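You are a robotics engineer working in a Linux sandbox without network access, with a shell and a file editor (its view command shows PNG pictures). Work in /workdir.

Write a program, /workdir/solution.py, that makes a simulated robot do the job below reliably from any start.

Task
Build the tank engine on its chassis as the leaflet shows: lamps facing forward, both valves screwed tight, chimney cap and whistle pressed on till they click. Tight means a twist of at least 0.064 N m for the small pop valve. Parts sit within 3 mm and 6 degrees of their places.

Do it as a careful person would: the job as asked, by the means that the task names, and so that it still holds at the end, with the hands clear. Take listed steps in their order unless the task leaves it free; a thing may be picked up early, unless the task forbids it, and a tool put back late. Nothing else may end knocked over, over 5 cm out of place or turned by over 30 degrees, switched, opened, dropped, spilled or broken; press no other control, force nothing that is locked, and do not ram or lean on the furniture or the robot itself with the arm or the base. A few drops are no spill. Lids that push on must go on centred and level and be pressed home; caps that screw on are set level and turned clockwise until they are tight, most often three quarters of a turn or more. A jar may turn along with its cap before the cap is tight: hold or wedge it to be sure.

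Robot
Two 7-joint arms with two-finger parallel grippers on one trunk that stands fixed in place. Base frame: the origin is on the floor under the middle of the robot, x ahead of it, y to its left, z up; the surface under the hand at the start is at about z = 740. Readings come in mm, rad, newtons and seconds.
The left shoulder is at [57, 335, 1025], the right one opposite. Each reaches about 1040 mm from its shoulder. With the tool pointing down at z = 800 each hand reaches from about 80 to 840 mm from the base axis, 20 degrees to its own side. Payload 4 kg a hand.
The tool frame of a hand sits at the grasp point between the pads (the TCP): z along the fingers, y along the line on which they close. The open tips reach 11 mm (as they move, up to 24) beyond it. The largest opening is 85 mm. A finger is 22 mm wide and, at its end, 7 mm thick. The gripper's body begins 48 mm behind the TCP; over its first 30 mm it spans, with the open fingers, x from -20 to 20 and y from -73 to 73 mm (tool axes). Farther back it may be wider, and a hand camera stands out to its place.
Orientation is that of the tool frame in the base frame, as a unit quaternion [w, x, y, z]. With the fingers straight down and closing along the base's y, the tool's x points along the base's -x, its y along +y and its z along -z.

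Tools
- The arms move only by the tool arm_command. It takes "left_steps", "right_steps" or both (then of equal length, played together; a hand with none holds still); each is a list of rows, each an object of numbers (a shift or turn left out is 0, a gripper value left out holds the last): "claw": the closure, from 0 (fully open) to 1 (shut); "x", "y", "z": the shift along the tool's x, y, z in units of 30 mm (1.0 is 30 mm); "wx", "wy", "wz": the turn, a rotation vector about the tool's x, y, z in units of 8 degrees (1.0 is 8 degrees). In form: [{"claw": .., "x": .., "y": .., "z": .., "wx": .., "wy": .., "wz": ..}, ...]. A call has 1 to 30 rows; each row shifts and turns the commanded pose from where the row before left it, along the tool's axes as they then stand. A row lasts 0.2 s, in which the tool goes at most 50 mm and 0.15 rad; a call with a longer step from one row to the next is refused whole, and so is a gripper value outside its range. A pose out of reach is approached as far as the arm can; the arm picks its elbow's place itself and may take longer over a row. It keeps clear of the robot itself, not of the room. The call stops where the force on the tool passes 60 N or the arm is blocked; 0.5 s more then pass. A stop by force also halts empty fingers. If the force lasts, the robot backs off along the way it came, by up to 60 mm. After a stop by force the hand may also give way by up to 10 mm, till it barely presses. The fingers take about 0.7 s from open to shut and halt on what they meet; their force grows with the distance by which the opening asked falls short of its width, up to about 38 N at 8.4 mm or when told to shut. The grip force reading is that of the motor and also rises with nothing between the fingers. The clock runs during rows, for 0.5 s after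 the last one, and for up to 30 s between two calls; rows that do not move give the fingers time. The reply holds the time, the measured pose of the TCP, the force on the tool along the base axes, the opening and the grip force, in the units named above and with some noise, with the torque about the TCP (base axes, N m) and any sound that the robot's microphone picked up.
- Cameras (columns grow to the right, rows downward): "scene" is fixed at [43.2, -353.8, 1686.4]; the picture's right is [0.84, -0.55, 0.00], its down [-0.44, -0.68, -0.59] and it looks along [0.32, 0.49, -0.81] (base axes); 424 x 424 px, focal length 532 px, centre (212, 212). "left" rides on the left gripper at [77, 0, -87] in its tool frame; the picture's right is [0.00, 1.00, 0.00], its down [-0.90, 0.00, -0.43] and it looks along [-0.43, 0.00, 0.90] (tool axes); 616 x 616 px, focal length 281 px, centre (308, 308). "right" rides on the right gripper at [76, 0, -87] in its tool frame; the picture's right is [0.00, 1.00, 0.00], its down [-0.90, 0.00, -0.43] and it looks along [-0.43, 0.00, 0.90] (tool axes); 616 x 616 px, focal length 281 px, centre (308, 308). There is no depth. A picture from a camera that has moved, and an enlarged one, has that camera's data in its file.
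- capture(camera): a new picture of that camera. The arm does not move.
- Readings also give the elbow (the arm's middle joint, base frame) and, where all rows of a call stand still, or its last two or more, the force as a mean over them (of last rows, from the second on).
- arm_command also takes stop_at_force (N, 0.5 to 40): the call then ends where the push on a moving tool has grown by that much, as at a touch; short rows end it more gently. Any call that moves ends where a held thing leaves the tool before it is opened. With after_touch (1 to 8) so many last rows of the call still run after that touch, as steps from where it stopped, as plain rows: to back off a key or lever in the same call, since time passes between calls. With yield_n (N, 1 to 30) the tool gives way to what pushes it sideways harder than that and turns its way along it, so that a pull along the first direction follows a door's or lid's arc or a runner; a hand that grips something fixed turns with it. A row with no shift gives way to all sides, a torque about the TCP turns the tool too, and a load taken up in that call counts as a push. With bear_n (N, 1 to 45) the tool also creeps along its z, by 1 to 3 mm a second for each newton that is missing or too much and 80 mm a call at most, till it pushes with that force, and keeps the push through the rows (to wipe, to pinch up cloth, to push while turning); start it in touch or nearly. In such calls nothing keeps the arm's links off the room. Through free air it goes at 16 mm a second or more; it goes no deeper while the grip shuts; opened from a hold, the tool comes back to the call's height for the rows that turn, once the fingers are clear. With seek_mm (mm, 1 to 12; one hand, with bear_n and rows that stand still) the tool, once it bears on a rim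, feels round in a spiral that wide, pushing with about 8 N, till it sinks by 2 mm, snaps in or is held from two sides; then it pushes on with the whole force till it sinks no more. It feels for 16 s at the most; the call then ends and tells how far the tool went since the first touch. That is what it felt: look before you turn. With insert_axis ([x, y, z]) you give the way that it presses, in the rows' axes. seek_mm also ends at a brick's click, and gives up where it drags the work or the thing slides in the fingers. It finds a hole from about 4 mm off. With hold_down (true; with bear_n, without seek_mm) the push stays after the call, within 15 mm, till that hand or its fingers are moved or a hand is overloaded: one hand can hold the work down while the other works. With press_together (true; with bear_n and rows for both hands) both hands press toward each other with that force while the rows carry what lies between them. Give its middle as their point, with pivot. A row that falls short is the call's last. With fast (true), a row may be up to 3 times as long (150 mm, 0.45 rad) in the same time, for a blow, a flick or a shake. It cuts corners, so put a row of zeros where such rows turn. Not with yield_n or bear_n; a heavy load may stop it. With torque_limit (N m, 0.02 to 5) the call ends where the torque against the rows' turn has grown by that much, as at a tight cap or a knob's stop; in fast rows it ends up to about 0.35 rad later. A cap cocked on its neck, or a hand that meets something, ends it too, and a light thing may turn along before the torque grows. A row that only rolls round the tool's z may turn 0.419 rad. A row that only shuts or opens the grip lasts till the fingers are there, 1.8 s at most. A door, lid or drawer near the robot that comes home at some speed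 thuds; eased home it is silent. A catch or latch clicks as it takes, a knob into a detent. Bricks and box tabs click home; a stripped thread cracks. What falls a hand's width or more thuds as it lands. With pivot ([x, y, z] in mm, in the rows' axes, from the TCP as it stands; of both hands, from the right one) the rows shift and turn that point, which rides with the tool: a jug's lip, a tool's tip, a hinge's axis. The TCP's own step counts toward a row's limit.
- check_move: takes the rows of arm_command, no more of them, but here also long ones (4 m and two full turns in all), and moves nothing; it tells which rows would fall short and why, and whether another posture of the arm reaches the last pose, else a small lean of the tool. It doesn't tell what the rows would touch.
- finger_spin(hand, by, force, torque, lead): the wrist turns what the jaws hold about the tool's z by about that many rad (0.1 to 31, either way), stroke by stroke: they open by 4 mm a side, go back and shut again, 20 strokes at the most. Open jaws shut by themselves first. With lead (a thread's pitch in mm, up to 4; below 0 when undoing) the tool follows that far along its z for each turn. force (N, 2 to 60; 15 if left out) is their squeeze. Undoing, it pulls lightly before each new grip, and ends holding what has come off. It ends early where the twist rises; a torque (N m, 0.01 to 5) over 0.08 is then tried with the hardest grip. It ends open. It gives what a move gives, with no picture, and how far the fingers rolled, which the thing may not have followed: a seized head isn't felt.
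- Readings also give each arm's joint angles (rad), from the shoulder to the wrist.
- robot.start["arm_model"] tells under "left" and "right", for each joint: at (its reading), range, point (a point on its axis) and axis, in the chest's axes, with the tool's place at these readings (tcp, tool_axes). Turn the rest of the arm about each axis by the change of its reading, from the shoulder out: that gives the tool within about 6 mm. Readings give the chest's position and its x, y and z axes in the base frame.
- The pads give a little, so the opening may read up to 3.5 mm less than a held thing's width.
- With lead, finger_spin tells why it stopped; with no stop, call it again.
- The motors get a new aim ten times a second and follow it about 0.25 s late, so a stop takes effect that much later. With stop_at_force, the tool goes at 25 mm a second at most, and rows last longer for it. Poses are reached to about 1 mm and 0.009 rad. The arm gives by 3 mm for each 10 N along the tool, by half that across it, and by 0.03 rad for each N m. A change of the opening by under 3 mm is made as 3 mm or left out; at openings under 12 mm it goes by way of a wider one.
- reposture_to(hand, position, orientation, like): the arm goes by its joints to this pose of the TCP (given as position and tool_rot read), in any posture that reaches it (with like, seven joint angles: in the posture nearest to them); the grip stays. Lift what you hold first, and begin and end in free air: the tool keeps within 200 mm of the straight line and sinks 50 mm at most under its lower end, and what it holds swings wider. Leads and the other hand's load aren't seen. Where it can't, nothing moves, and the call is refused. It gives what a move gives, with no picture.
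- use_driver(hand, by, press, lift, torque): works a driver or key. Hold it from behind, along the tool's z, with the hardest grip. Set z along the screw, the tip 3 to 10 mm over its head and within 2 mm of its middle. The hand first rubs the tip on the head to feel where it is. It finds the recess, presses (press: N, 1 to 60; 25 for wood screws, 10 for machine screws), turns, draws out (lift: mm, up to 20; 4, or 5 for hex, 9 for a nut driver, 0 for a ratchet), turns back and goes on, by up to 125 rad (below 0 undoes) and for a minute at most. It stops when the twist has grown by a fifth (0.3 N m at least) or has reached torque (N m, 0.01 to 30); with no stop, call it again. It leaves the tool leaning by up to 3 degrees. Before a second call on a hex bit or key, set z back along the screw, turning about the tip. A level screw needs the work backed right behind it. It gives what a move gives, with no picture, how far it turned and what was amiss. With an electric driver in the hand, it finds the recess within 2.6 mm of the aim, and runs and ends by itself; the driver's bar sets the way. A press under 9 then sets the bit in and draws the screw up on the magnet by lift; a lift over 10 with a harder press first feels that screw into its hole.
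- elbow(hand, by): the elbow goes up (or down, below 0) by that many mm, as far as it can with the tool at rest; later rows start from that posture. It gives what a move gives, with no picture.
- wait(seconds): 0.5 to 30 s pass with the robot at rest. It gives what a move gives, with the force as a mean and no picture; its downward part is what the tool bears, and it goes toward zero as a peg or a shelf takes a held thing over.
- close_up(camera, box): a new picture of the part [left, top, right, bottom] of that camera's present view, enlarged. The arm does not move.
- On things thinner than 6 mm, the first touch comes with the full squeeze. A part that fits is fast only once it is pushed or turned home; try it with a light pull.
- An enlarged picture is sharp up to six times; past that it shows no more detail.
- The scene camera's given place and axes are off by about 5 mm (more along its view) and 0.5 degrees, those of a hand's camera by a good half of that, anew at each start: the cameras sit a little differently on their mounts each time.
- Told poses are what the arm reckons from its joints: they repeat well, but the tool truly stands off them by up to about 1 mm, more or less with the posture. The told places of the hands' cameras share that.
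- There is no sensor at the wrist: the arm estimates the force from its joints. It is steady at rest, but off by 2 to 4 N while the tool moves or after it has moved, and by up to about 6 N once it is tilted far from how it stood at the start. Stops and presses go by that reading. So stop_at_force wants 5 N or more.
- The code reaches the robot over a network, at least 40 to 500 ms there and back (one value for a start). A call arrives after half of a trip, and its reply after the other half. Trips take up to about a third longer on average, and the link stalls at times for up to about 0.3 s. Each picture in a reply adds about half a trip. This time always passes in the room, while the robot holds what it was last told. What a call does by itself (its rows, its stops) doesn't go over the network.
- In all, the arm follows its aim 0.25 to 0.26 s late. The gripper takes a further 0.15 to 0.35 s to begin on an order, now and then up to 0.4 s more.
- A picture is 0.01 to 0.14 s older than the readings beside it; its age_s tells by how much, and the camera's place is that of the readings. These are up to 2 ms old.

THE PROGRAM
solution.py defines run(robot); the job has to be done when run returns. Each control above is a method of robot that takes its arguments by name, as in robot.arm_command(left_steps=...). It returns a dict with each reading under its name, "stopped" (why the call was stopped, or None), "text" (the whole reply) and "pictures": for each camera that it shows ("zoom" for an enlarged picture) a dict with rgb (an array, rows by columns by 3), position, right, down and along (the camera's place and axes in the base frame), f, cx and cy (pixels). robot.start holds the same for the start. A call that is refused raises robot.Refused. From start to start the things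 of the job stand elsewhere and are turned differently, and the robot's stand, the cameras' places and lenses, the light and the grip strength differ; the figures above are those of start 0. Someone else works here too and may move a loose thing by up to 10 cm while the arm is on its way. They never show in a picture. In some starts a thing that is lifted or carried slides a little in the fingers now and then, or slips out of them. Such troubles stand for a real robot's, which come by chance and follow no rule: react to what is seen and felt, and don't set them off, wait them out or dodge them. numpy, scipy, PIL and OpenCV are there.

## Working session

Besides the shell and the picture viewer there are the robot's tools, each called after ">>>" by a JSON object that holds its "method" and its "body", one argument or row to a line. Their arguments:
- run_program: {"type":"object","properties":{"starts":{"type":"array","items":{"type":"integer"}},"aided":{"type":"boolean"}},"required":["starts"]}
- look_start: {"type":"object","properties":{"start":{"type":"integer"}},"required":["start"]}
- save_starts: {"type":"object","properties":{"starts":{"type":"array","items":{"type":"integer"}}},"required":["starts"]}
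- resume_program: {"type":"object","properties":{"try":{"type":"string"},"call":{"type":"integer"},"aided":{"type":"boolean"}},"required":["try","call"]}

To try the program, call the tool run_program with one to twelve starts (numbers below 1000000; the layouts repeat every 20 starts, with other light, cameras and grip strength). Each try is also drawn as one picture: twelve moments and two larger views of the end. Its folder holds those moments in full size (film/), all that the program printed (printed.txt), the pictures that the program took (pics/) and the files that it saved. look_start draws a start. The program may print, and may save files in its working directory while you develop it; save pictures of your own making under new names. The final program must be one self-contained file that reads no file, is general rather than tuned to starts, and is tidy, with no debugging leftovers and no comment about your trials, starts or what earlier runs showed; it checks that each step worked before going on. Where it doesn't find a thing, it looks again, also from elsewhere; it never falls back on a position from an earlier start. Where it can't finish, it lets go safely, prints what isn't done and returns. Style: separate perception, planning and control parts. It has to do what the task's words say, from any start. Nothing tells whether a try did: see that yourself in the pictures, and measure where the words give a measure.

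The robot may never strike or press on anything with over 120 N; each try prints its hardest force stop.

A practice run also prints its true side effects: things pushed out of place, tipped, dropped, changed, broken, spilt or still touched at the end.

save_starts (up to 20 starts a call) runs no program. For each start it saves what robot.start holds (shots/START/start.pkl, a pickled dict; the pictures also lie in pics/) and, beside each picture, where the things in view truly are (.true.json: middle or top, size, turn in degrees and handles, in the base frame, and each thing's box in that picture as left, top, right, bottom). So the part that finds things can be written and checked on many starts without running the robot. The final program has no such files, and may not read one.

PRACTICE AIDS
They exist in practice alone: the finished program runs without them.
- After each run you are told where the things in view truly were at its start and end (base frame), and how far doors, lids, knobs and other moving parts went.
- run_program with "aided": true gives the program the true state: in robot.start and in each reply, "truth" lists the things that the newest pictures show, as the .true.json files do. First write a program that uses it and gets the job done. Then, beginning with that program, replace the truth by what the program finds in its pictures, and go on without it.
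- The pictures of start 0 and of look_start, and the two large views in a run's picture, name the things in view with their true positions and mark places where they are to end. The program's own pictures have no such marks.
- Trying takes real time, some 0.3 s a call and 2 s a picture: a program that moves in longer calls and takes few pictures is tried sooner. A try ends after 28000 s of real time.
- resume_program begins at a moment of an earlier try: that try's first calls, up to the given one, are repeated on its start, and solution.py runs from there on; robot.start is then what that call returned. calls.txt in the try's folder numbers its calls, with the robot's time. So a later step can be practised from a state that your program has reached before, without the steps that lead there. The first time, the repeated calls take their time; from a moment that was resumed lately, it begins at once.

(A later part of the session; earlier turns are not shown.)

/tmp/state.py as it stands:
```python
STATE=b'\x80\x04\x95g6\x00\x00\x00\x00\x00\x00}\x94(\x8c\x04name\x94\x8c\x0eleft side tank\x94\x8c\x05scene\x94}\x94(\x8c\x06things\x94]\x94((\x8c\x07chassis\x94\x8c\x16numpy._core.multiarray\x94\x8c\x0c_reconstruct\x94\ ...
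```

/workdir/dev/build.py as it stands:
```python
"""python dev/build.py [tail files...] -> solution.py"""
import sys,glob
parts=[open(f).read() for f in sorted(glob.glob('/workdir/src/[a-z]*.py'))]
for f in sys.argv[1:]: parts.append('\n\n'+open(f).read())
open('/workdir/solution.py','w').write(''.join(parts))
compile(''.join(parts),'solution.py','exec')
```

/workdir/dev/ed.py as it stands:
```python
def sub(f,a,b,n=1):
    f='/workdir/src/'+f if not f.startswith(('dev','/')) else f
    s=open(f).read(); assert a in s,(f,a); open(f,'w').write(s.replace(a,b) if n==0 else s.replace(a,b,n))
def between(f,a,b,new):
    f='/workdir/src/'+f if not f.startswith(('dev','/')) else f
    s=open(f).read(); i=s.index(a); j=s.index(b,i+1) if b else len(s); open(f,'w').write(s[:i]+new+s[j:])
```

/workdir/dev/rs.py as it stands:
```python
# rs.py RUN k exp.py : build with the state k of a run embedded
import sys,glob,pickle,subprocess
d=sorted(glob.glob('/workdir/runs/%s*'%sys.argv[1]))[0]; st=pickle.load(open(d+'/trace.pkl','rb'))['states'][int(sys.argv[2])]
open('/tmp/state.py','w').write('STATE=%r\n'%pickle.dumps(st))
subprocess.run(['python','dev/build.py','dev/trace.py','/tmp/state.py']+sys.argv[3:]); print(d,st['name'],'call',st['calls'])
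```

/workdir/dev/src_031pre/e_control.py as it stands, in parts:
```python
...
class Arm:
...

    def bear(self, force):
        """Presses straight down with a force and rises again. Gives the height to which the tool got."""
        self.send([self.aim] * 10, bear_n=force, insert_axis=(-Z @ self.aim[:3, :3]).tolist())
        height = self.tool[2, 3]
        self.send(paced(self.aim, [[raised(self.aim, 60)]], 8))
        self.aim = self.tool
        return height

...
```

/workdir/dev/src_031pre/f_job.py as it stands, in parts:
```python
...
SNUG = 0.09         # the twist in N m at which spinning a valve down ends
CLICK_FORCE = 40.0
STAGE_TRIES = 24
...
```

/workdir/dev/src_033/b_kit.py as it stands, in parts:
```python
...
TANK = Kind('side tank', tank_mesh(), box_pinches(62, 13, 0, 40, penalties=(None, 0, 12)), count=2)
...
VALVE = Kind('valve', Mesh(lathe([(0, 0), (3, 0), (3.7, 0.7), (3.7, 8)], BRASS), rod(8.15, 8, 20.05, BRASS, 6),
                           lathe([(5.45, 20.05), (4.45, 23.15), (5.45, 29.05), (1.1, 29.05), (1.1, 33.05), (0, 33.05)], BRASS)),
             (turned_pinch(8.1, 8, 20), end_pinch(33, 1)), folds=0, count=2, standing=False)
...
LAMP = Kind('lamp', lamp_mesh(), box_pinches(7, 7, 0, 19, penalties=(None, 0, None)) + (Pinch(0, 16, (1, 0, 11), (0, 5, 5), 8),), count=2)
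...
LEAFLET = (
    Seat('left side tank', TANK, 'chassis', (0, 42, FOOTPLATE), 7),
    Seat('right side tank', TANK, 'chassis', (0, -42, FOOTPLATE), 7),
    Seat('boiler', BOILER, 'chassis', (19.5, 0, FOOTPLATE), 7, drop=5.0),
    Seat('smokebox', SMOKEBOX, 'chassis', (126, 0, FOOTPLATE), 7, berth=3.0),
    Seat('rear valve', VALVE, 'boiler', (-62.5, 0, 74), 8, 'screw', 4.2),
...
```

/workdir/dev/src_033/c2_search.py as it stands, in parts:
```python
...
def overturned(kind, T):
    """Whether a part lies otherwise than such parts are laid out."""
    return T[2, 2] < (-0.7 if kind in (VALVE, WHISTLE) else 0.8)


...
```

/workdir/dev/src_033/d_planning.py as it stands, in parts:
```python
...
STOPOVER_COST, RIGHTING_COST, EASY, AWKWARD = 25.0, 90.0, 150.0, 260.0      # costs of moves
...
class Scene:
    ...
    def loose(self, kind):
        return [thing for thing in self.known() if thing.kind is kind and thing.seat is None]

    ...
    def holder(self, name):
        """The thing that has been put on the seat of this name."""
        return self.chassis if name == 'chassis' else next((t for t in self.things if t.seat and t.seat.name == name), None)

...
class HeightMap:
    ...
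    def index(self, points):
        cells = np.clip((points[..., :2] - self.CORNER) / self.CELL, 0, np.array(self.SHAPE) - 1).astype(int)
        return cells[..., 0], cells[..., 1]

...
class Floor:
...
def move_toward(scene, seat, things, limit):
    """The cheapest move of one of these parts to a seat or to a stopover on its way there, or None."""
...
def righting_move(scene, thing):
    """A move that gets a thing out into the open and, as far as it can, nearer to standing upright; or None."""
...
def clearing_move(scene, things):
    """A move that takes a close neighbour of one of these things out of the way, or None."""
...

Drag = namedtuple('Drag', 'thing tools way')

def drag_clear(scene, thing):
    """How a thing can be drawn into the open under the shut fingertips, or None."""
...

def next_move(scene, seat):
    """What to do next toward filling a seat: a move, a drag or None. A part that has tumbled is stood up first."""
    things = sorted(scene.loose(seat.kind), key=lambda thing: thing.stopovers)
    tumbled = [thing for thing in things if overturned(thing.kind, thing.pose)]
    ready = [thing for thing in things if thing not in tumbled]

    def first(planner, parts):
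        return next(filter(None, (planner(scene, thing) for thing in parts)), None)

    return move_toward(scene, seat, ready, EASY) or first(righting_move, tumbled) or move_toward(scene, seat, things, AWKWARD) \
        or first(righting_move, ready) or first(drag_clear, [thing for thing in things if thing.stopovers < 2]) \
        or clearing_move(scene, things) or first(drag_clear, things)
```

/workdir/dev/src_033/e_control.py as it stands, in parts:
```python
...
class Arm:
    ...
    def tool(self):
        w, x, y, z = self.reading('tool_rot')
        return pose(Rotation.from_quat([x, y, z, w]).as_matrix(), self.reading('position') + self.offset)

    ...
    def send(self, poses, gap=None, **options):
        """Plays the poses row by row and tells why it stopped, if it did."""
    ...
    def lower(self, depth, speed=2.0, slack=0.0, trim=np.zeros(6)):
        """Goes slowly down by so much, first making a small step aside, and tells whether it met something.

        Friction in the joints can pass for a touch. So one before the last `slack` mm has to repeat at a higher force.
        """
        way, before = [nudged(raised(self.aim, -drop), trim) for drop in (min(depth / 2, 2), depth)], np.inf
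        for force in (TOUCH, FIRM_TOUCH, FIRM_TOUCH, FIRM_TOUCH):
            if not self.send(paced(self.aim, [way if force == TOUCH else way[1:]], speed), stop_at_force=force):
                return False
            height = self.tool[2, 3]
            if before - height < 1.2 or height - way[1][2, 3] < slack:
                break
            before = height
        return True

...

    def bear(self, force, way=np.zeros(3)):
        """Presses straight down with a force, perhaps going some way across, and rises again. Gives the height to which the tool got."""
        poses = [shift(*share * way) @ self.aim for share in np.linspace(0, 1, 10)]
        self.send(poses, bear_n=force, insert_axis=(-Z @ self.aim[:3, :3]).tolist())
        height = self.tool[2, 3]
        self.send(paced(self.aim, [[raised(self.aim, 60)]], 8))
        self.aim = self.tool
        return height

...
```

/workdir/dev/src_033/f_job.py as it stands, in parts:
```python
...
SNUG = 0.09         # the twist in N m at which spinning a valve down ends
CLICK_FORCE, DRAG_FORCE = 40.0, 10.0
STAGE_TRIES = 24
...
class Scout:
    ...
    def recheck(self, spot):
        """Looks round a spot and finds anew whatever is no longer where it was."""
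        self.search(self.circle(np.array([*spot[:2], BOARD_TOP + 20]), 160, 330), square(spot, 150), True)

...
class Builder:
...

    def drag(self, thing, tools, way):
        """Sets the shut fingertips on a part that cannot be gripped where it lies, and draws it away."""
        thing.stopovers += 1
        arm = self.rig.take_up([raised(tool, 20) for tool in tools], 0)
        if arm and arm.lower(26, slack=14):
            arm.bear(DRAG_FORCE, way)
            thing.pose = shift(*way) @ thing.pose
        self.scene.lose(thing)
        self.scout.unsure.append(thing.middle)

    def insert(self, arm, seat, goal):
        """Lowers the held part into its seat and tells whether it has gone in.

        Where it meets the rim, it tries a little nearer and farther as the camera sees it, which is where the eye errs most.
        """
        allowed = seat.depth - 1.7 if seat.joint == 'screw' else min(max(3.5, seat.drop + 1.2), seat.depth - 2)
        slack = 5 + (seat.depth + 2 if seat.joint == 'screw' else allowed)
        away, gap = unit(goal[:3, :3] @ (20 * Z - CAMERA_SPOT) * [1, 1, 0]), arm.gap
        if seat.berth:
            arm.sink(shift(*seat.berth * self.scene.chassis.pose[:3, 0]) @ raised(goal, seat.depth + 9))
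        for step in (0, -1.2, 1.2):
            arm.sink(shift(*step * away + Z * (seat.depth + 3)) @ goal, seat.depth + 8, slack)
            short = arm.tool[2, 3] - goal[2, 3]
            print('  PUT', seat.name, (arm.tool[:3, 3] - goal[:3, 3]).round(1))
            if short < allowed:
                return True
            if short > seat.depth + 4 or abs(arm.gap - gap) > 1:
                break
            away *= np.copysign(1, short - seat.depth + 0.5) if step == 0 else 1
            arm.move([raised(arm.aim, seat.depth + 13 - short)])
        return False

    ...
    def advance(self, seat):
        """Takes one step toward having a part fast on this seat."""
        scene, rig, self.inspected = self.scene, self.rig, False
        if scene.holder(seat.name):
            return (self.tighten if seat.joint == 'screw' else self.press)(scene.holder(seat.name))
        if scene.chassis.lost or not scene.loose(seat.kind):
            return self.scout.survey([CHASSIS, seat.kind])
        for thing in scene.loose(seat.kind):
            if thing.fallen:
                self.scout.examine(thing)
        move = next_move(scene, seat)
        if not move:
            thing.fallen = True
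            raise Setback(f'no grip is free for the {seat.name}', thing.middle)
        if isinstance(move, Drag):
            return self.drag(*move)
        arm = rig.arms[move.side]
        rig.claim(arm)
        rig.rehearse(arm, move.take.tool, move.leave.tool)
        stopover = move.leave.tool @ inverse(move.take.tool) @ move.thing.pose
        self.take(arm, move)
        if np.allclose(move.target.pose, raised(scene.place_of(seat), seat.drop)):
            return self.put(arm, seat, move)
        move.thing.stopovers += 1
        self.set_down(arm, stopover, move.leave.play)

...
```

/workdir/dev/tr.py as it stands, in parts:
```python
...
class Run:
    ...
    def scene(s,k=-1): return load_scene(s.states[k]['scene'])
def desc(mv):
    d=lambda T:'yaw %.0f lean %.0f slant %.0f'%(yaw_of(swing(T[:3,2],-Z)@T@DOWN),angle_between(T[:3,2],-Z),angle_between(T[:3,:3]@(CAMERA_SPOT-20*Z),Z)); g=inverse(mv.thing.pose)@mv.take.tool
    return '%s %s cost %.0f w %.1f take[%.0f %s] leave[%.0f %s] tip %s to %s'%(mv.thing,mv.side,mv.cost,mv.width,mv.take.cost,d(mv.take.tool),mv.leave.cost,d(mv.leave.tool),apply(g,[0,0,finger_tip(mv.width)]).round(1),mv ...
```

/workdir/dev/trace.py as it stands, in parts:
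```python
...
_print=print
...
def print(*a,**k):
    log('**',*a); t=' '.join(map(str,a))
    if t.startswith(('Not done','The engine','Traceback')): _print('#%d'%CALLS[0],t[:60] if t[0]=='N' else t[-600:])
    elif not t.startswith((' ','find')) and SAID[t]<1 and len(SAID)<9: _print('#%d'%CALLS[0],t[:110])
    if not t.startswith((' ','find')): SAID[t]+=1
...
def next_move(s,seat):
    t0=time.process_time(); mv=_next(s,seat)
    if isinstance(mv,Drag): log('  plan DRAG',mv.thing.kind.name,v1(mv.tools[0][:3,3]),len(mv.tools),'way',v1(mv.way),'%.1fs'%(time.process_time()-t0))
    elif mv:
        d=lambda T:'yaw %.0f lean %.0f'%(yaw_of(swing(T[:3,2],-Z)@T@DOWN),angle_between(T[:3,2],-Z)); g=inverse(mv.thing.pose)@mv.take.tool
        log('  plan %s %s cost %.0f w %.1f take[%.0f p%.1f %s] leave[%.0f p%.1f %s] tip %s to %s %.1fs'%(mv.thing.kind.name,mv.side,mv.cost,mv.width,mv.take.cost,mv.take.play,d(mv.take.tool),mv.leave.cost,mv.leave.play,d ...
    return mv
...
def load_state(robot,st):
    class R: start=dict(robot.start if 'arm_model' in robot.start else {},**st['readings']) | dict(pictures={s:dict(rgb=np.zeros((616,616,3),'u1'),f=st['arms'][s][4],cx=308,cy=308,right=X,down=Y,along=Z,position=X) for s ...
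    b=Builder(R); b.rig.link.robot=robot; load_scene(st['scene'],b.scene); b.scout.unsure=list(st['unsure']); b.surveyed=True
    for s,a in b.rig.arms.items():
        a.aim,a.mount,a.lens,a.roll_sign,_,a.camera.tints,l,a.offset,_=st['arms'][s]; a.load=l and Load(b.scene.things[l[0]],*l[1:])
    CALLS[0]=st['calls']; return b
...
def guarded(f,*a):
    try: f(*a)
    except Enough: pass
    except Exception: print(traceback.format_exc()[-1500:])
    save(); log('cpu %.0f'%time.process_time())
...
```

```bash
cd /workdir && cat > /tmp/expd.py <<'EOF'
def go(b):
    for t in [b.scene.loose(TANK)[0], b.scene.loose(VALVE)[0], b.scene.loose(LAMP)[0]]:
        d=drag_clear(b.scene,t); _print(t.kind.name,t.middle,d and d.way)
        if d:
            try: b.drag(*d); b.scout.recheck(b.scout.unsure.pop()); _print('  now',t.middle,t.lost)
            except Setback as e: _print(e)
def run(robot):
    st=pickle.loads(STATE); b=load_state(robot,st); PICS[0]=0; guarded(go,b)
EOF
python dev/rs.py 029_start102 3 /tmp/expd.py
```

```text
/workdir/runs/029_start102 left side tank call 204
```

>>> {"method": "resume_program", "body": {
  "try": "029_start102",
  "call": 204,
  "aided": true
}}

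```text
start 102: the program ran to its end; ended at 703 s after 73 calls; force stops 0; side effects: none; picture: runs/035_start102/film.png
truly, at the start (base frame, mm): engine chassis middle [365.0, 200.0, 789.0], turned -90.0 degrees; side tank middle [318.0, 500.0, 772.0], turned -90.0 degrees; filler lid middle [270.0, 525.0, 755.0], turned -128.0 degrees; small sandbox middle [279.0, -38.0, 759.0], turned -168.0 degrees; engine headlamp middle [261.0, 6.0, 758.0], turned 10.0 degrees; side tank middle [409.0, 418.0, 772.0], turned -4.0 degrees; filler lid middle [277.0, 482.0, 755.0], turned 75.0 degrees; small sandbox middle [336.0, -114.0, 759.0], turned -101.0 degrees; engine headlamp middle [392.0, -101.0, 758.0], turned -95.0 degrees; smokebox middle [398.0, -36.0, 792.0], turned -117.0 degrees; engine boiler middle [505.0, 206.0, 795.0], turned -90.0 degrees; chimney middle [263.0, 88.0, 767.0], turned 130.0 degrees; brass dome cover middle [539.0, -122.0, 763.0], turned 146.0 degrees; coal bunker middle [529.0, 517.0, 774.0], turned -154.0 degrees; coal load middle [442.0, 512.0, 758.0], turned 0.0 degrees; engine cab middle [521.0, 378.0, 793.0], turned 0.0 degrees
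truly, at the end (base frame, mm): engine chassis middle [365.0, 200.0, 789.0], turned -90.0 degrees; side tank middle [314.0, 445.0, 768.0], turned -87.0 degrees; filler lid middle [270.0, 525.0, 755.0], turned -128.0 degrees; small sandbox middle [279.0, -38.0, 759.0], turned -168.0 degrees; engine headlamp middle [261.0, 6.0, 758.0], turned 10.0 degrees; side tank middle [473.0, 387.0, 762.0], turned -93.0 degrees; filler lid middle [277.0, 482.0, 755.0], turned 75.0 degrees; small sandbox middle [336.0, -114.0, 759.0], turned -101.0 degrees; engine headlamp middle [392.0, -101.0, 758.0], turned -95.0 degrees; smokebox middle [398.0, -36.0, 792.0], turned -117.0 degrees; engine boiler middle [505.0, 206.0, 795.0], turned -90.0 degrees; chimney middle [263.0, 88.0, 767.0], turned 130.0 degrees; brass dome cover middle [539.0, -122.0, 763.0], turned 146.0 degrees; coal bunker middle [529.0, 517.0, 774.0], turned -154.0 degrees; coal load middle [442.0, 512.0, 758.0], turned 0.0 degrees; engine cab middle [523.0, 378.0, 793.0], turned 0.0 degrees
side tank [472.8 386.6 762.1] [-13.7 -37.6   0. ]
  now [459.1 349.  762.1] True
valve [470.3  23.9 756.3] [-13.7  37.6   0. ]
  now [470.9  24.  755.6] False
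lamp [ 391.  -102.2  761.2] [40.  0.  0.]
  now [ 391.3 -101.5  761.8] False
```

```bash
cd /workdir; cut -c1-200 runs/035_start102/trace.txt | grep 'bear\|TOUCH\|READ' | head -70
```

```text
   #209 arm_ l n14 stop=8.0 t486 [468.5 381.0 798.3] F [1 -0 2] q g 0.0 18.7 row 14: TOUCH 
   #210 arm_ l n10 bear=10.0 t489 [457.4 346.4 798.3] F [2 6 9] q g 0.0 13.7  
  READ cab [521.9 378.5 793.6] yaw 2 up [0.00 -0.00 1.00] s0.36 g0.43 M0.65 
  READ cab [521.9 378.5 793.6] yaw 2 up [0.00 -0.00 1.00] s0.36 g0.43 M0.64 
  READ side tank [473.9 386.7 762.7] yaw 87 up [-0.00 1.00 0.00] s0.49 g0.48 M0.57 
  READ side tank [473.9 386.7 762.7] yaw 87 up [-0.00 1.00 0.00] s0.48 g0.48 M0.57 FLIP from [-0.0 -1.0 -0.0]
  READ cab [522.1 378.5 793.7] yaw 2 up [-0.00 -0.00 1.00] s0.37 g0.43 M0.75 
  READ cab [521.9 378.5 793.6] yaw 2 up [0.00 -0.00 1.00] s0.36 g0.43 M0.64 
  READ side tank [473.9 386.7 762.7] yaw 87 up [-0.00 1.00 0.00] s0.48 g0.48 M0.57 FLIP from [0.0 -1.0 0.0]
  READ cab [521.4 378.2 792.6] yaw 1 up [0.00 0.00 1.00] s0.52 g0.41 M0.85 
  READ side tank [471.2 384.3 767.4] yaw -160 up [0.12 -0.19 -0.97] s0.37 g0.52 M0.53 FLIP from [0.0 0.0 1.0]
  READ side tank [471.2 384.4 767.5] yaw -158 up [0.12 -0.19 -0.97] s0.37 g0.52 M0.52 FLIP from [0.0 -0.0 1.0]
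  READ side tank [471.1 386.0 768.7] yaw -144 up [0.09 -0.19 -0.98] s0.37 g0.50 M0.57 FLIP from [0.0 0.0 1.0]
  READ side tank [471.2 385.7 768.5] yaw -147 up [0.10 -0.19 -0.98] s0.39 g0.51 M0.58 FLIP from [0.0 -0.0 1.0]
  READ side tank [466.3 387.3 762.7] yaw -93 up [-0.00 1.00 -0.00] s0.49 g0.62 M0.72 FLIP from [-0.0 1.0 0.1]
  READ side tank [466.3 387.3 762.7] yaw -93 up [-0.00 1.00 -0.00] s0.49 g0.61 M0.72 
  READ side tank [466.3 387.3 762.7] yaw -93 up [-0.00 1.00 -0.00] s0.49 g0.62 M0.72 FLIP from [0.0 -1.0 0.1]
  READ side tank [466.4 387.3 762.7] yaw -93 up [-0.00 1.00 -0.00] s0.49 g0.62 M0.72 FLIP from [-0.0 -1.0 -0.1]
  READ side tank [474.0 386.7 763.2] yaw 87 up [-0.00 0.99 0.14] s0.49 g0.65 M0.69 FLIP from [-0.0 0.8 0.6]
  READ side tank [471.3 385.5 768.2] yaw -150 up [0.10 -0.19 -0.98] s0.39 g0.52 M0.56 FLIP from [0.0 0.0 1.0]
  READ side tank [471.3 383.8 767.2] yaw -162 up [0.13 -0.19 -0.97] s0.38 g0.48 M0.53 FLIP from [0.0 -0.0 1.0]
  READ side tank [471.3 384.0 767.4] yaw -160 up [0.12 -0.19 -0.97] s0.38 g0.50 M0.52 FLIP from [0.0 -0.0 1.0]
  READ side tank [471.3 385.4 768.1] yaw -151 up [0.10 -0.19 -0.98] s0.38 g0.51 M0.56 FLIP from [0.0 0.0 1.0]
  READ side tank [466.3 387.3 762.7] yaw -93 up [-0.00 1.00 -0.00] s0.49 g0.62 M0.72 FLIP from [-0.0 1.0 0.1]
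  READ side tank [466.3 387.3 762.7] yaw -93 up [-0.00 1.00 -0.00] s0.49 g0.62 M0.72 
  READ side tank [466.3 387.3 762.7] yaw -93 up [-0.00 1.00 -0.00] s0.49 g0.62 M0.72 FLIP from [0.0 -1.0 0.1]
  READ side tank [466.3 387.3 762.7] yaw -93 up [-0.00 1.00 -0.00] s0.49 g0.62 M0.72 FLIP from [-0.0 -1.0 -0.1]
  READ side tank [466.3 387.3 762.7] yaw -93 up [-0.00 1.00 -0.00] s0.49 g0.62 M0.72 FLIP from [-0.0 -1.0 -0.1]
  READ side tank [466.3 387.3 762.7] yaw -93 up [-0.00 1.00 -0.00] s0.49 g0.62 M0.72 FLIP from [0.0 0.9 -0.4]
  READ side tank [471.6 390.8 767.0] yaw 164 up [0.14 0.18 -0.97] s0.39 g0.50 M0.52 FLIP from [-0.2 -0.2 1.0]
  READ smokebox [395.9 -40.8 792.3] yaw -118 up [0.00 -0.00 1.00] s0.30 g0.73 M0.89 
  READ valve [470.9 24.0 755.6] yaw -104 up [-1.00 -0.00 0.00] s0.27 g0.73 M0.92 
  READ lamp [391.3 -101.5 761.8] yaw -95 up [0.00 0.00 1.00] s0.39 g0.54 M0.89 
```

```bash
cd /workdir && python - <<'EOF'
exec(open('dev/ed.py').read())
between('d_planning.py',"Drag = namedtuple","def next_move","")
between('d_planning.py',"def next_move",None,'''def next_move(scene, seat):
    """The next move toward filling a seat, or None. A part that has tumbled is stood up first."""
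    things = sorted(scene.loose(seat.kind), key=lambda thing: thing.stopovers)
    tumbled = [thing for thing in things if overturned(thing.kind, thing.pose)]
    ready = [thing for thing in things if thing not in tumbled]

    def righting(parts):
        return next(filter(None, (righting_move(scene, thing) for thing in parts)), None)

    return move_toward(scene, seat, ready, EASY) or righting(tumbled) or move_toward(scene, seat, things, AWKWARD) \\
        or righting(ready) or clearing_move(scene, things)
''')
between('f_job.py',"    def drag(","    def insert(","")
sub('f_job.py','''        if isinstance(move, Drag):
            return self.drag(*move)
''','')
sub('f_job.py','CLICK_FORCE, DRAG_FORCE = 40.0, 10.0','CLICK_FORCE = 40.0')
between('e_control.py',"    def bear(","        height = self.tool[2, 3]\n        self.send(paced",'''    def bear(self, force):
        """Presses straight down with a force and rises again. Gives the height to which the tool got."""
        self.send([self.aim] * 10, bear_n=force, insert_axis=(-Z @ self.aim[:3, :3]).tolist())
''')
s=open('dev/trace.py').read(); i=s.index("    if isinstance(mv,Drag)"); j=s.index("    elif mv:"); open('dev/trace.py','w').write(s[:i]+"    if mv:"+s[j+len("    elif mv:"):])
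EOF
grep -n -A7 "def bear" dev/src_028/e_control.py src/e_control.py; python dev/build.py dev/trace.py; grep 'find\[' runs/035_start102/trace.txt | cut -c1-220; python dev/pics.py 035_start102:0,1,2,3,4,5
```

```text
dev/src_028/e_control.py:190:    def bear(self, force):
dev/src_028/e_control.py-191-        """Presses straight down with a force and rises again. Gives the height to which the tool got."""
dev/src_028/e_control.py-192-        self.send([self.aim] * 10, bear_n=force, insert_axis=(-Z @ self.aim[:3, :3]).tolist())
dev/src_028/e_control.py-193-        height = self.tool[2, 3]
dev/src_028/e_control.py-194-        self.send(paced(self.aim, [[raised(self.aim, 60)]], 8))
dev/src_028/e_control.py-195-        self.aim = self.tool
dev/src_028/e_control.py-196-        return height
dev/src_028/e_control.py-197-
--
src/e_control.py:190:    def bear(self, force):
src/e_control.py-191-        """Presses straight down with a force and rises again. Gives the height to which the tool got."""
src/e_control.py-192-        self.send([self.aim] * 10, bear_n=force, insert_axis=(-Z @ self.aim[:3, :3]).tolist())
src/e_control.py-193-        height = self.tool[2, 3]
src/e_control.py-194-        self.send(paced(self.aim, [[raised(self.aim, 60)]], 8))
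src/e_control.py-195-        self.aim = self.tool
src/e_control.py-196-        return height
src/e_control.py-197-
** find[0] views [0, 2] of 2 NOT ['cab', 'side tank'] leads [('cab', '[522 379 794]', np.float64(0.75)), ('cab', '[522 378 794]', np.float64(0.64)), ('side tank', '[474 387 763]', np.float64(0.57))] 58s
find[1] views [3, 5] of 1 NOT [] leads [] 6s
** find[2] views [6, 8] of 1 NOT ['side tank'] leads [('side tank', '[466 387 763]', np.float64(0.72)), ('side tank', '[466 387 763]', np.float64(0.72)), ('side tank', '[466 387 763]', np.float64(0.72))] 49s
** find[3] views [9, 11] of 3 NOT ['side tank'] leads [] 11s
** find[4] views [12, 14] of 2 NOT ['side tank'] leads [] 8s
```

View /workdir/view/a.png

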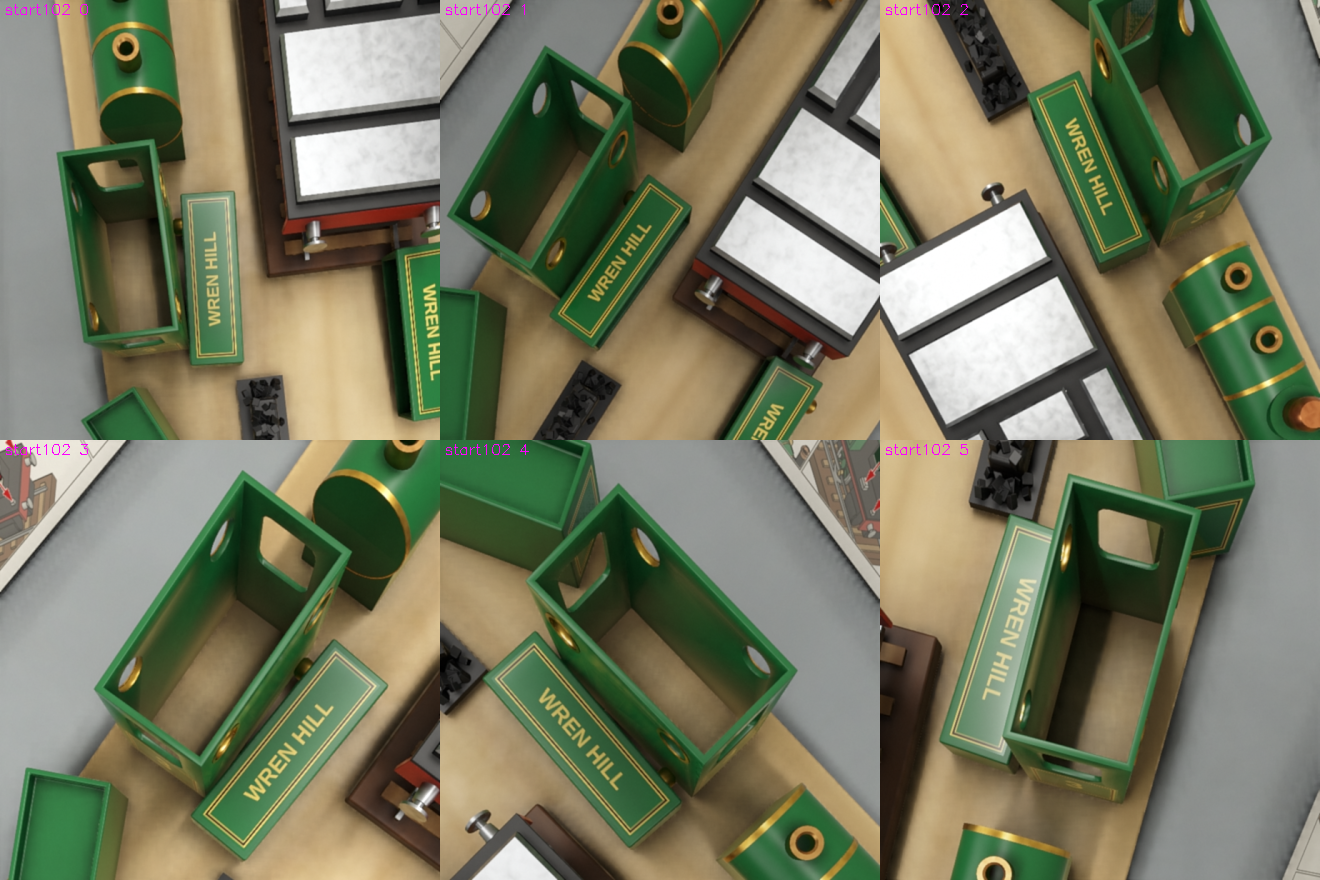

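```bash
cd /workdir && python dev/build.py dev/trace.py && cp -r src dev/src_036 && python - <<'EOF'
exec(open('/workdir/dev/tr.py').read())
import time
for name in ('028_start21','028_start54'):
    r=Run(name)
    for k,st in enumerate(r.states):
        seat=[s for s in LEAFLET if s.name==st['name']][0]; sc=r.scene(k)
        if sc.holder(seat.name) or not sc.loose(seat.kind): continue
        t0=time.time(); mv=next_move(sc,seat)
        if not mv or mv.target.centre[2]<815 or time.time()-t0>4: print(name,k,mv and desc(mv),'%.1f'%(time.time()-t0))
EOF
grep -h ' plan ' runs/028_start21/trace.txt runs/028_start54/trace.txt | grep ' 7[0-9][0-9]\] [0-9.]*s$'
```

```text
028_start54 6 valve[604.  81. 756.] left cost 53 w 16.2 take[18 yaw 56 lean 45 slant 9] leave[15 yaw -135 lean 45 slant 9] tip [-2.   0.  16.3] to [598. -58. 756.] 4.3
028_start54 18 roof[ 693. -184.  762.] right cost 6 w 22.0 take[1 yaw -131 lean 0 slant 36] leave[2 yaw 135 lean 0 slant 36] tip [-2.5  0.  19. ] to [ 626. -114.  764.] 0.7
  plan valve left cost 83 w 33.0 take[41 p2.5 yaw 146 lean 15] leave[3 p4.0 yaw -0 lean 0] tip [2.7 2.4 16.5] to [590 -58 756] 13.0s
  plan roof right cost 7 w 22.0 take[1 p4.0 yaw -131 lean 0] leave[2 p4.0 yaw 135 lean 0] tip [-2.5 0.0 19.0] to [618 -106 764] 3.4s
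```

>>> {"method": "run_program", "body": {
  "starts": [25,26,27,28,29,31,32,33]
}}

```text
start 25: the program ran to its end; ended at 1372 s after 749 calls; force stops 0; side effects: none; picture: runs/036_start25/film.png
truly, at the start (base frame, mm): engine chassis middle [515.0, 150.0, 789.0], turned -90.0 degrees; side tank middle [468.0, 450.0, 772.0], turned -90.0 degrees; filler lid middle [414.0, 480.0, 755.0], turned -90.0 degrees; small sandbox middle [682.0, -103.0, 759.0], turned -114.0 degrees; engine headlamp middle [687.0, 7.0, 758.0], turned -120.0 degrees; side tank middle [528.0, 450.0, 772.0], turned -90.0 degrees; filler lid middle [414.0, 425.0, 755.0], turned -90.0 degrees; small sandbox middle [411.0, 85.0, 759.0], turned -16.0 degrees; engine headlamp middle [635.0, -47.0, 758.0], turned 152.0 degrees; smokebox middle [599.0, -114.0, 792.0], turned -13.0 degrees; engine boiler middle [655.0, 156.0, 795.0], turned -90.0 degrees; chimney middle [674.0, -145.0, 767.0], turned -79.0 degrees; brass dome cover middle [421.0, -96.0, 763.0], turned -13.0 degrees; coal bunker middle [680.0, 446.0, 774.0], turned -55.0 degrees; coal load middle [592.0, 462.0, 758.0], turned 0.0 degrees; engine cab middle [671.0, 328.0, 793.0], turned 0.0 degrees
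truly, at the end (base frame, mm): engine chassis middle [515.0, 150.0, 789.0], turned -90.0 degrees; side tank middle [558.0, 150.0, 845.0], turned -90.0 degrees; filler lid middle [557.0, 105.0, 868.0], turned -99.0 degrees; engine headlamp middle [473.0, -12.0, 831.0], turned -91.0 degrees; side tank middle [473.0, 150.0, 845.0], turned -90.0 degrees; filler lid middle [473.0, 106.0, 868.0], turned -92.0 degrees; small sandbox middle [472.0, 35.0, 832.0], turned -90.0 degrees; engine headlamp middle [558.0, -12.0, 831.0], turned -91.0 degrees; smokebox middle [515.0, 25.0, 865.0], turned -90.0 degrees; engine boiler middle [515.0, 131.0, 868.0], turned -90.0 degrees; chimney middle [515.0, 24.0, 916.0], turned -53.0 degrees; brass dome cover middle [515.0, 105.0, 910.0], turned -22.0 degrees; coal bunker middle [515.0, 295.0, 847.0], turned -90.0 degrees; coal load middle [515.0, 294.0, 874.0], turned -90.0 degrees; engine cab middle [516.0, 243.0, 866.0], turned 90.0 degrees; cab roof middle [516.0, 243.0, 917.0], turned -90.0 degrees
#265 front valve: the valve slipped out of the fingers
#749 The engine is built.

start 26: the program ran to its end; ended at 1386 s after 745 calls; force stops 0; side effects: none; picture: runs/036_start26/film.png
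truly, at the start (base frame, mm): engine chassis middle [415.0, 150.0, 789.0], turned -90.0 degrees; side tank middle [368.0, 450.0, 772.0], turned -90.0 degrees; filler lid middle [314.0, 480.0, 755.0], turned -90.0 degrees; small sandbox middle [324.0, -17.0, 759.0], turned 40.0 degrees; engine headlamp middle [335.0, -66.0, 758.0], turned 56.0 degrees; side tank middle [428.0, 450.0, 772.0], turned -90.0 degrees; filler lid middle [326.0, 383.0, 755.0], turned 37.0 degrees; small sandbox middle [463.0, -148.0, 759.0], turned 80.0 degrees; engine headlamp middle [522.0, -14.0, 758.0], turned -72.0 degrees; smokebox middle [520.0, -104.0, 792.0], turned -90.0 degrees; engine boiler middle [562.0, 169.0, 795.0], turned 66.0 degrees; chimney middle [462.0, -94.0, 767.0], turned 0.0 degrees; brass dome cover middle [377.0, -123.0, 763.0], turned 76.0 degrees; coal bunker middle [570.0, 475.0, 774.0], turned 0.0 degrees; coal load middle [496.0, 433.0, 758.0], turned 161.0 degrees; engine cab middle [571.0, 328.0, 793.0], turned 0.0 degrees
truly, at the end (base frame, mm): engine chassis middle [415.0, 150.0, 789.0], turned -90.0 degrees; side tank middle [374.0, 150.0, 845.0], turned -90.0 degrees; filler lid middle [458.0, 106.0, 868.0], turned -111.0 degrees; small sandbox middle [372.0, 34.0, 832.0], turned 89.0 degrees; engine headlamp middle [374.0, -12.0, 831.0], turned -89.0 degrees; side tank middle [458.0, 150.0, 845.0], turned -90.0 degrees; filler lid middle [374.0, 106.0, 868.0], turned -130.0 degrees; small sandbox middle [460.0, 35.0, 832.0], turned 90.0 degrees; engine headlamp middle [458.0, -11.0, 831.0], turned -90.0 degrees; smokebox middle [416.0, 25.0, 865.0], turned -90.0 degrees; engine boiler middle [416.0, 131.0, 868.0], turned -90.0 degrees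; chimney middle [416.0, 25.0, 916.0], turned 4.0 degrees; brass dome cover middle [415.0, 105.0, 910.0], turned 105.0 degrees; coal bunker middle [416.0, 295.0, 847.0], turned -90.0 degrees; coal load middle [415.0, 295.0, 874.0], turned 90.0 degrees; engine cab middle [415.0, 243.0, 866.0], turned 90.0 degrees
#381 chimney cap: the chimney cap slipped out of the fingers
#578 whistle: the whistle lies otherwise than it seemed
#745 The engine is built.

start 27: the program ran to its end; ended at 1735 s after 932 calls; force stops 0; side effects: none; picture: runs/036_start27/film.png
truly, at the start (base frame, mm): engine chassis middle [415.0, 200.0, 789.0], turned -90.0 degrees; side tank middle [368.0, 500.0, 772.0], turned -90.0 degrees; filler lid middle [314.0, 530.0, 755.0], turned -90.0 degrees; small sandbox middle [322.0, 44.0, 759.0], turned -5.0 degrees; engine headlamp middle [459.0, -53.0, 758.0], turned -164.0 degrees; side tank middle [428.0, 500.0, 772.0], turned -90.0 degrees; filler lid middle [328.0, 483.0, 755.0], turned 160.0 degrees; small sandbox middle [519.0, 20.0, 759.0], turned 14.0 degrees; engine headlamp middle [357.0, -73.0, 758.0], turned 73.0 degrees; smokebox middle [547.0, -44.0, 792.0], turned 27.0 degrees; engine boiler middle [555.0, 206.0, 795.0], turned -90.0 degrees; chimney middle [323.0, 183.0, 767.0], turned -120.0 degrees; brass dome cover middle [425.0, -105.0, 763.0], turned -90.0 degrees; coal bunker middle [570.0, 525.0, 774.0], turned 0.0 degrees; coal load middle [493.0, 470.0, 758.0], turned 165.0 degrees; engine cab middle [571.0, 378.0, 793.0], turned 0.0 degrees
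truly, at the end (base frame, mm): engine chassis middle [415.0, 200.0, 789.0], turned -90.0 degrees; side tank middle [457.0, 201.0, 845.0], turned -90.0 degrees; filler lid middle [458.0, 157.0, 868.0], turned -122.0 degrees; small sandbox middle [371.0, 84.0, 832.0], turned -90.0 degrees; engine headlamp middle [457.0, 38.0, 831.0], turned -90.0 degrees; side tank middle [373.0, 200.0, 845.0], turned -90.0 degrees; filler lid middle [373.0, 156.0, 868.0], turned 132.0 degrees; small sandbox middle [459.0, 85.0, 832.0], turned 91.0 degrees; engine headlamp middle [373.0, 39.0, 831.0], turned -90.0 degrees; smokebox middle [415.0, 75.0, 865.0], turned -90.0 degrees; engine boiler middle [415.0, 181.0, 868.0], turned -90.0 degrees; chimney middle [415.0, 75.0, 916.0], turned 157.0 degrees; brass dome cover middle [415.0, 156.0, 910.0], turned -90.0 degrees; coal bunker middle [416.0, 346.0, 847.0], turned -90.0 degrees; coal load middle [415.0, 346.0, 874.0], turned 90.0 degrees; engine cab middle [415.0, 293.0, 866.0], turned 90.0 degrees
#84 left side tank: the side tank is not where it was
#191 smokebox: the smokebox slipped out of the fingers
#545 coal: the coal slipped out of the fingers
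#779 right sandbox: the sandbox slipped out of the fingers
#932 The engine is built.

start 28: the program ran to its end; ended at 1349 s after 706 calls; force stops 0; side effects: none; picture: runs/036_start28/film.png
truly, at the start (base frame, mm): engine chassis middle [465.0, 150.0, 789.0], turned -90.0 degrees; side tank middle [416.0, 429.0, 772.0], turned 79.0 degrees; filler lid middle [364.0, 480.0, 755.0], turned -90.0 degrees; small sandbox middle [409.0, -159.0, 759.0], turned -4.0 degrees; engine headlamp middle [465.0, -105.0, 758.0], turned -138.0 degrees; side tank middle [478.0, 450.0, 772.0], turned -90.0 degrees; filler lid middle [364.0, 425.0, 755.0], turned -90.0 degrees; small sandbox middle [556.0, 61.0, 759.0], turned -87.0 degrees; engine headlamp middle [402.0, -68.0, 758.0], turned 103.0 degrees; smokebox middle [555.0, -122.0, 792.0], turned -8.0 degrees; engine boiler middle [605.0, 156.0, 795.0], turned -90.0 degrees; chimney middle [419.0, -119.0, 767.0], turned -154.0 degrees; brass dome cover middle [475.0, -155.0, 763.0], turned -90.0 degrees; coal bunker middle [620.0, 475.0, 774.0], turned 0.0 degrees; coal load middle [542.0, 462.0, 758.0], turned 0.0 degrees; engine cab middle [621.0, 328.0, 793.0], turned 0.0 degrees
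truly, at the end (base frame, mm): engine chassis middle [465.0, 150.0, 789.0], turned -90.0 degrees; side tank middle [424.0, 149.0, 845.0], turned -90.0 degrees; filler lid middle [508.0, 105.0, 868.0], turned -107.0 degrees; small sandbox middle [510.0, 33.0, 832.0], turned -90.0 degrees; engine headlamp middle [508.0, -12.0, 831.0], turned -90.0 degrees; side tank middle [508.0, 149.0, 845.0], turned -90.0 degrees; filler lid middle [424.0, 105.0, 868.0], turned -91.0 degrees; small sandbox middle [422.0, 34.0, 832.0], turned 90.0 degrees; engine headlamp middle [424.0, -13.0, 831.0], turned -90.0 degrees; smokebox middle [466.0, 24.0, 865.0], turned -90.0 degrees; engine boiler middle [465.0, 130.0, 868.0], turned -90.0 degrees; chimney middle [466.0, 23.0, 916.0], turned -169.0 degrees; brass dome cover middle [465.0, 105.0, 910.0], turned -71.0 degrees; coal bunker middle [466.0, 295.0, 847.0], turned -90.0 degrees; coal load middle [466.0, 294.0, 874.0], turned -90.0 degrees; engine cab middle [466.0, 242.0, 866.0], turned 90.0 degrees
#706 The engine is built.

start 29: the program ran to its end; ended at 1456 s after 774 calls; force stops 0; side effects: none; picture: runs/036_start29/film.png
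truly, at the start (base frame, mm): engine chassis middle [515.0, 250.0, 789.0], turned -90.0 degrees; side tank middle [468.0, 550.0, 772.0], turned -90.0 degrees; filler lid middle [485.0, 458.0, 755.0], turned -90.0 degrees; small sandbox middle [467.0, 29.0, 759.0], turned -11.0 degrees; engine headlamp middle [622.0, 53.0, 758.0], turned -13.0 degrees; side tank middle [528.0, 550.0, 772.0], turned -90.0 degrees; filler lid middle [414.0, 525.0, 755.0], turned -90.0 degrees; small sandbox middle [428.0, 185.0, 759.0], turned -87.0 degrees; engine headlamp middle [517.0, -9.0, 758.0], turned 91.0 degrees; smokebox middle [605.0, 0.0, 792.0], turned 114.0 degrees; engine boiler middle [655.0, 256.0, 795.0], turned -90.0 degrees; chimney middle [468.0, -45.0, 767.0], turned -34.0 degrees; brass dome cover middle [525.0, -55.0, 763.0], turned -90.0 degrees; coal bunker middle [670.0, 575.0, 774.0], turned 0.0 degrees; coal load middle [590.0, 547.0, 758.0], turned -12.0 degrees; engine cab middle [690.0, 433.0, 793.0], turned 114.0 degrees
truly, at the end (base frame, mm): engine chassis middle [515.0, 250.0, 789.0], turned -90.0 degrees; side tank middle [558.0, 250.0, 845.0], turned -90.0 degrees; filler lid middle [474.0, 206.0, 868.0], turned 9.0 degrees; small sandbox middle [560.0, 134.0, 832.0], turned 89.0 degrees; engine headlamp middle [473.0, 88.0, 831.0], turned -90.0 degrees; side tank middle [474.0, 250.0, 845.0], turned -90.0 degrees; filler lid middle [558.0, 206.0, 868.0], turned -120.0 degrees; small sandbox middle [472.0, 134.0, 832.0], turned -90.0 degrees; engine headlamp middle [557.0, 88.0, 831.0], turned -90.0 degrees; smokebox middle [515.0, 125.0, 865.0], turned -89.0 degrees; engine boiler middle [515.0, 230.0, 868.0], turned -90.0 degrees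; chimney middle [516.0, 124.0, 916.0], turned -1.0 degrees; brass dome cover middle [515.0, 205.0, 910.0], turned -59.0 degrees; coal bunker middle [515.0, 395.0, 847.0], turned -90.0 degrees; coal load middle [515.0, 395.0, 874.0], turned -90.0 degrees; engine cab middle [516.0, 343.0, 866.0], turned 90.0 degrees
#294 front valve: the valve is not where it was
#774 The engine is built.

start 31: the program ran to its end; ended at 1555 s after 774 calls; force stops 0; side effects: none; picture: runs/036_start31/film.png
truly, at the start (base frame, mm): engine chassis middle [465.0, 150.0, 789.0], turned -90.0 degrees; side tank middle [418.0, 450.0, 772.0], turned -90.0 degrees; filler lid middle [373.0, 466.0, 755.0], turned -43.0 degrees; small sandbox middle [598.0, -83.0, 759.0], turned 140.0 degrees; engine headlamp middle [557.0, 98.0, 758.0], turned 0.0 degrees; side tank middle [491.0, 485.0, 772.0], turned -85.0 degrees; filler lid middle [364.0, 425.0, 755.0], turned -90.0 degrees; small sandbox middle [628.0, -130.0, 759.0], turned 168.0 degrees; engine headlamp middle [377.0, -48.0, 758.0], turned -13.0 degrees; smokebox middle [478.0, -155.0, 792.0], turned 143.0 degrees; engine boiler middle [605.0, 156.0, 795.0], turned -90.0 degrees; chimney middle [374.0, -9.0, 767.0], turned -42.0 degrees; brass dome cover middle [370.0, 95.0, 763.0], turned 75.0 degrees; coal bunker middle [620.0, 475.0, 774.0], turned 0.0 degrees; coal load middle [542.0, 462.0, 758.0], turned 0.0 degrees; engine cab middle [621.0, 328.0, 793.0], turned 0.0 degrees
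truly, at the end (base frame, mm): engine chassis middle [465.0, 150.0, 789.0], turned -90.0 degrees; side tank middle [423.0, 151.0, 845.0], turned -90.0 degrees; filler lid middle [507.0, 106.0, 868.0], turned -57.0 degrees; small sandbox middle [421.0, 35.0, 832.0], turned 89.0 degrees; side tank middle [508.0, 150.0, 845.0], turned -90.0 degrees; filler lid middle [423.0, 107.0, 868.0], turned -93.0 degrees; engine headlamp middle [424.0, -11.0, 831.0], turned -90.0 degrees; smokebox middle [465.0, 25.0, 865.0], turned -90.0 degrees; engine boiler middle [465.0, 131.0, 868.0], turned -90.0 degrees; chimney middle [464.0, 25.0, 916.0], turned 35.0 degrees; brass dome cover middle [466.0, 106.0, 910.0], turned 118.0 degrees; coal bunker middle [466.0, 295.0, 847.0], turned -90.0 degrees; coal load middle [466.0, 295.0, 874.0], turned -90.0 degrees; engine cab middle [466.0, 243.0, 866.0], turned 90.0 degrees; cab roof middle [466.0, 243.0, 917.0], turned -90.0 degrees; copper chimney cap middle [464.0, 25.0, 934.0], turned -99.0 degrees
#98 left side tank: the side tank is not where it was
#504 cab: the cab slipped out of the fingers
#774 The engine is built.

start 32: the program ran to its end; ended at 2344 s after 1322 calls; force stops 0; side effects: none; picture: runs/036_start32/film.png
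truly, at the start (base frame, mm): engine chassis middle [515.0, 200.0, 789.0], turned -90.0 degrees; side tank middle [468.0, 500.0, 772.0], turned -90.0 degrees; filler lid middle [600.0, 420.0, 755.0], turned -26.0 degrees; small sandbox middle [413.0, 7.0, 759.0], turned -144.0 degrees; engine headlamp middle [488.0, -46.0, 758.0], turned 73.0 degrees; side tank middle [528.0, 500.0, 772.0], turned -90.0 degrees; filler lid middle [416.0, 416.0, 755.0], turned 29.0 degrees; small sandbox middle [565.0, -56.0, 759.0], turned -6.0 degrees; engine headlamp middle [596.0, -107.0, 758.0], turned -25.0 degrees; smokebox middle [688.0, -59.0, 792.0], turned -113.0 degrees; engine boiler middle [659.0, 197.0, 795.0], turned -70.0 degrees; chimney middle [609.0, -33.0, 767.0], turned 125.0 degrees; brass dome cover middle [509.0, -97.0, 763.0], turned -129.0 degrees; coal bunker middle [670.0, 525.0, 774.0], turned 0.0 degrees; coal load middle [600.0, 500.0, 758.0], turned -13.0 degrees; engine cab middle [685.0, 374.0, 793.0], turned -107.0 degrees
truly, at the end (base frame, mm): engine chassis middle [515.0, 200.0, 789.0], turned -90.0 degrees; side tank middle [557.0, 199.0, 845.0], turned -90.0 degrees; filler lid middle [474.0, 156.0, 868.0], turned 8.0 degrees; small sandbox middle [560.0, 84.0, 832.0], turned 90.0 degrees; engine headlamp middle [474.0, 38.0, 831.0], turned -89.0 degrees; side tank middle [473.0, 200.0, 845.0], turned -90.0 degrees; small sandbox middle [472.0, 84.0, 832.0], turned -90.0 degrees; engine headlamp middle [557.0, 38.0, 831.0], turned -90.0 degrees; smokebox middle [515.0, 74.0, 865.0], turned -90.0 degrees; engine boiler middle [515.0, 180.0, 868.0], turned -90.0 degrees; chimney middle [515.0, 74.0, 916.0], turned 136.0 degrees;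 brass dome cover middle [515.0, 155.0, 910.0], turned -112.0 degrees; coal bunker middle [516.0, 345.0, 847.0], turned -90.0 degrees; coal load middle [516.0, 345.0, 874.0], turned -90.0 degrees; engine cab middle [516.0, 293.0, 866.0], turned -90.0 degrees; cab roof middle [516.0, 293.0, 917.0], turned -90.0 degrees
#248 rear valve: the rear valve does not go into its place
#1322 The engine is built.

start 33: the program ran to its end; ended at 1237 s after 705 calls; force stops 0; side effects: none; picture: runs/036_start33/film.png
truly, at the start (base frame, mm): engine chassis middle [465.0, 150.0, 789.0], turned -90.0 degrees; side tank middle [418.0, 450.0, 772.0], turned -90.0 degrees; filler lid middle [364.0, 480.0, 755.0], turned -90.0 degrees; small sandbox middle [528.0, -160.0, 759.0], turned 82.0 degrees; engine headlamp middle [450.0, -127.0, 758.0], turned -12.0 degrees; side tank middle [478.0, 450.0, 772.0], turned -90.0 degrees; filler lid middle [364.0, 425.0, 755.0], turned -90.0 degrees; small sandbox middle [575.0, -19.0, 759.0], turned -33.0 degrees; engine headlamp middle [377.0, -40.0, 758.0], turned 147.0 degrees; smokebox middle [392.0, -105.0, 792.0], turned -68.0 degrees; engine boiler middle [605.0, 156.0, 795.0], turned -90.0 degrees; chimney middle [488.0, -118.0, 767.0], turned -2.0 degrees; brass dome cover middle [364.0, -172.0, 763.0], turned 32.0 degrees; coal bunker middle [620.0, 475.0, 774.0], turned 0.0 degrees; coal load middle [542.0, 462.0, 758.0], turned 0.0 degrees; engine cab middle [621.0, 328.0, 793.0], turned 0.0 degrees
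truly, at the end (base frame, mm): engine chassis middle [465.0, 150.0, 789.0], turned -90.0 degrees; side tank middle [423.0, 150.0, 845.0], turned -90.0 degrees; filler lid middle [507.0, 106.0, 868.0], turned -112.0 degrees; small sandbox middle [509.0, 34.0, 832.0], turned -90.0 degrees; engine headlamp middle [423.0, -12.0, 831.0], turned -89.0 degrees; side tank middle [507.0, 150.0, 845.0], turned -90.0 degrees; filler lid middle [423.0, 105.0, 868.0], turned -81.0 degrees; small sandbox middle [422.0, 35.0, 832.0], turned 90.0 degrees; engine headlamp middle [508.0, -12.0, 831.0], turned -90.0 degrees; smokebox middle [466.0, 24.0, 865.0], turned -90.0 degrees; engine boiler middle [465.0, 130.0, 868.0], turned -90.0 degrees; chimney middle [465.0, 23.0, 916.0], turned -25.0 degrees; brass dome cover middle [466.0, 105.0, 910.0], turned 25.0 degrees; coal bunker middle [466.0, 295.0, 847.0], turned -90.0 degrees; coal load middle [466.0, 294.0, 874.0], turned -90.0 degrees; engine cab middle [466.0, 243.0, 866.0], turned 90.0 degrees
#705 The engine is built.
```

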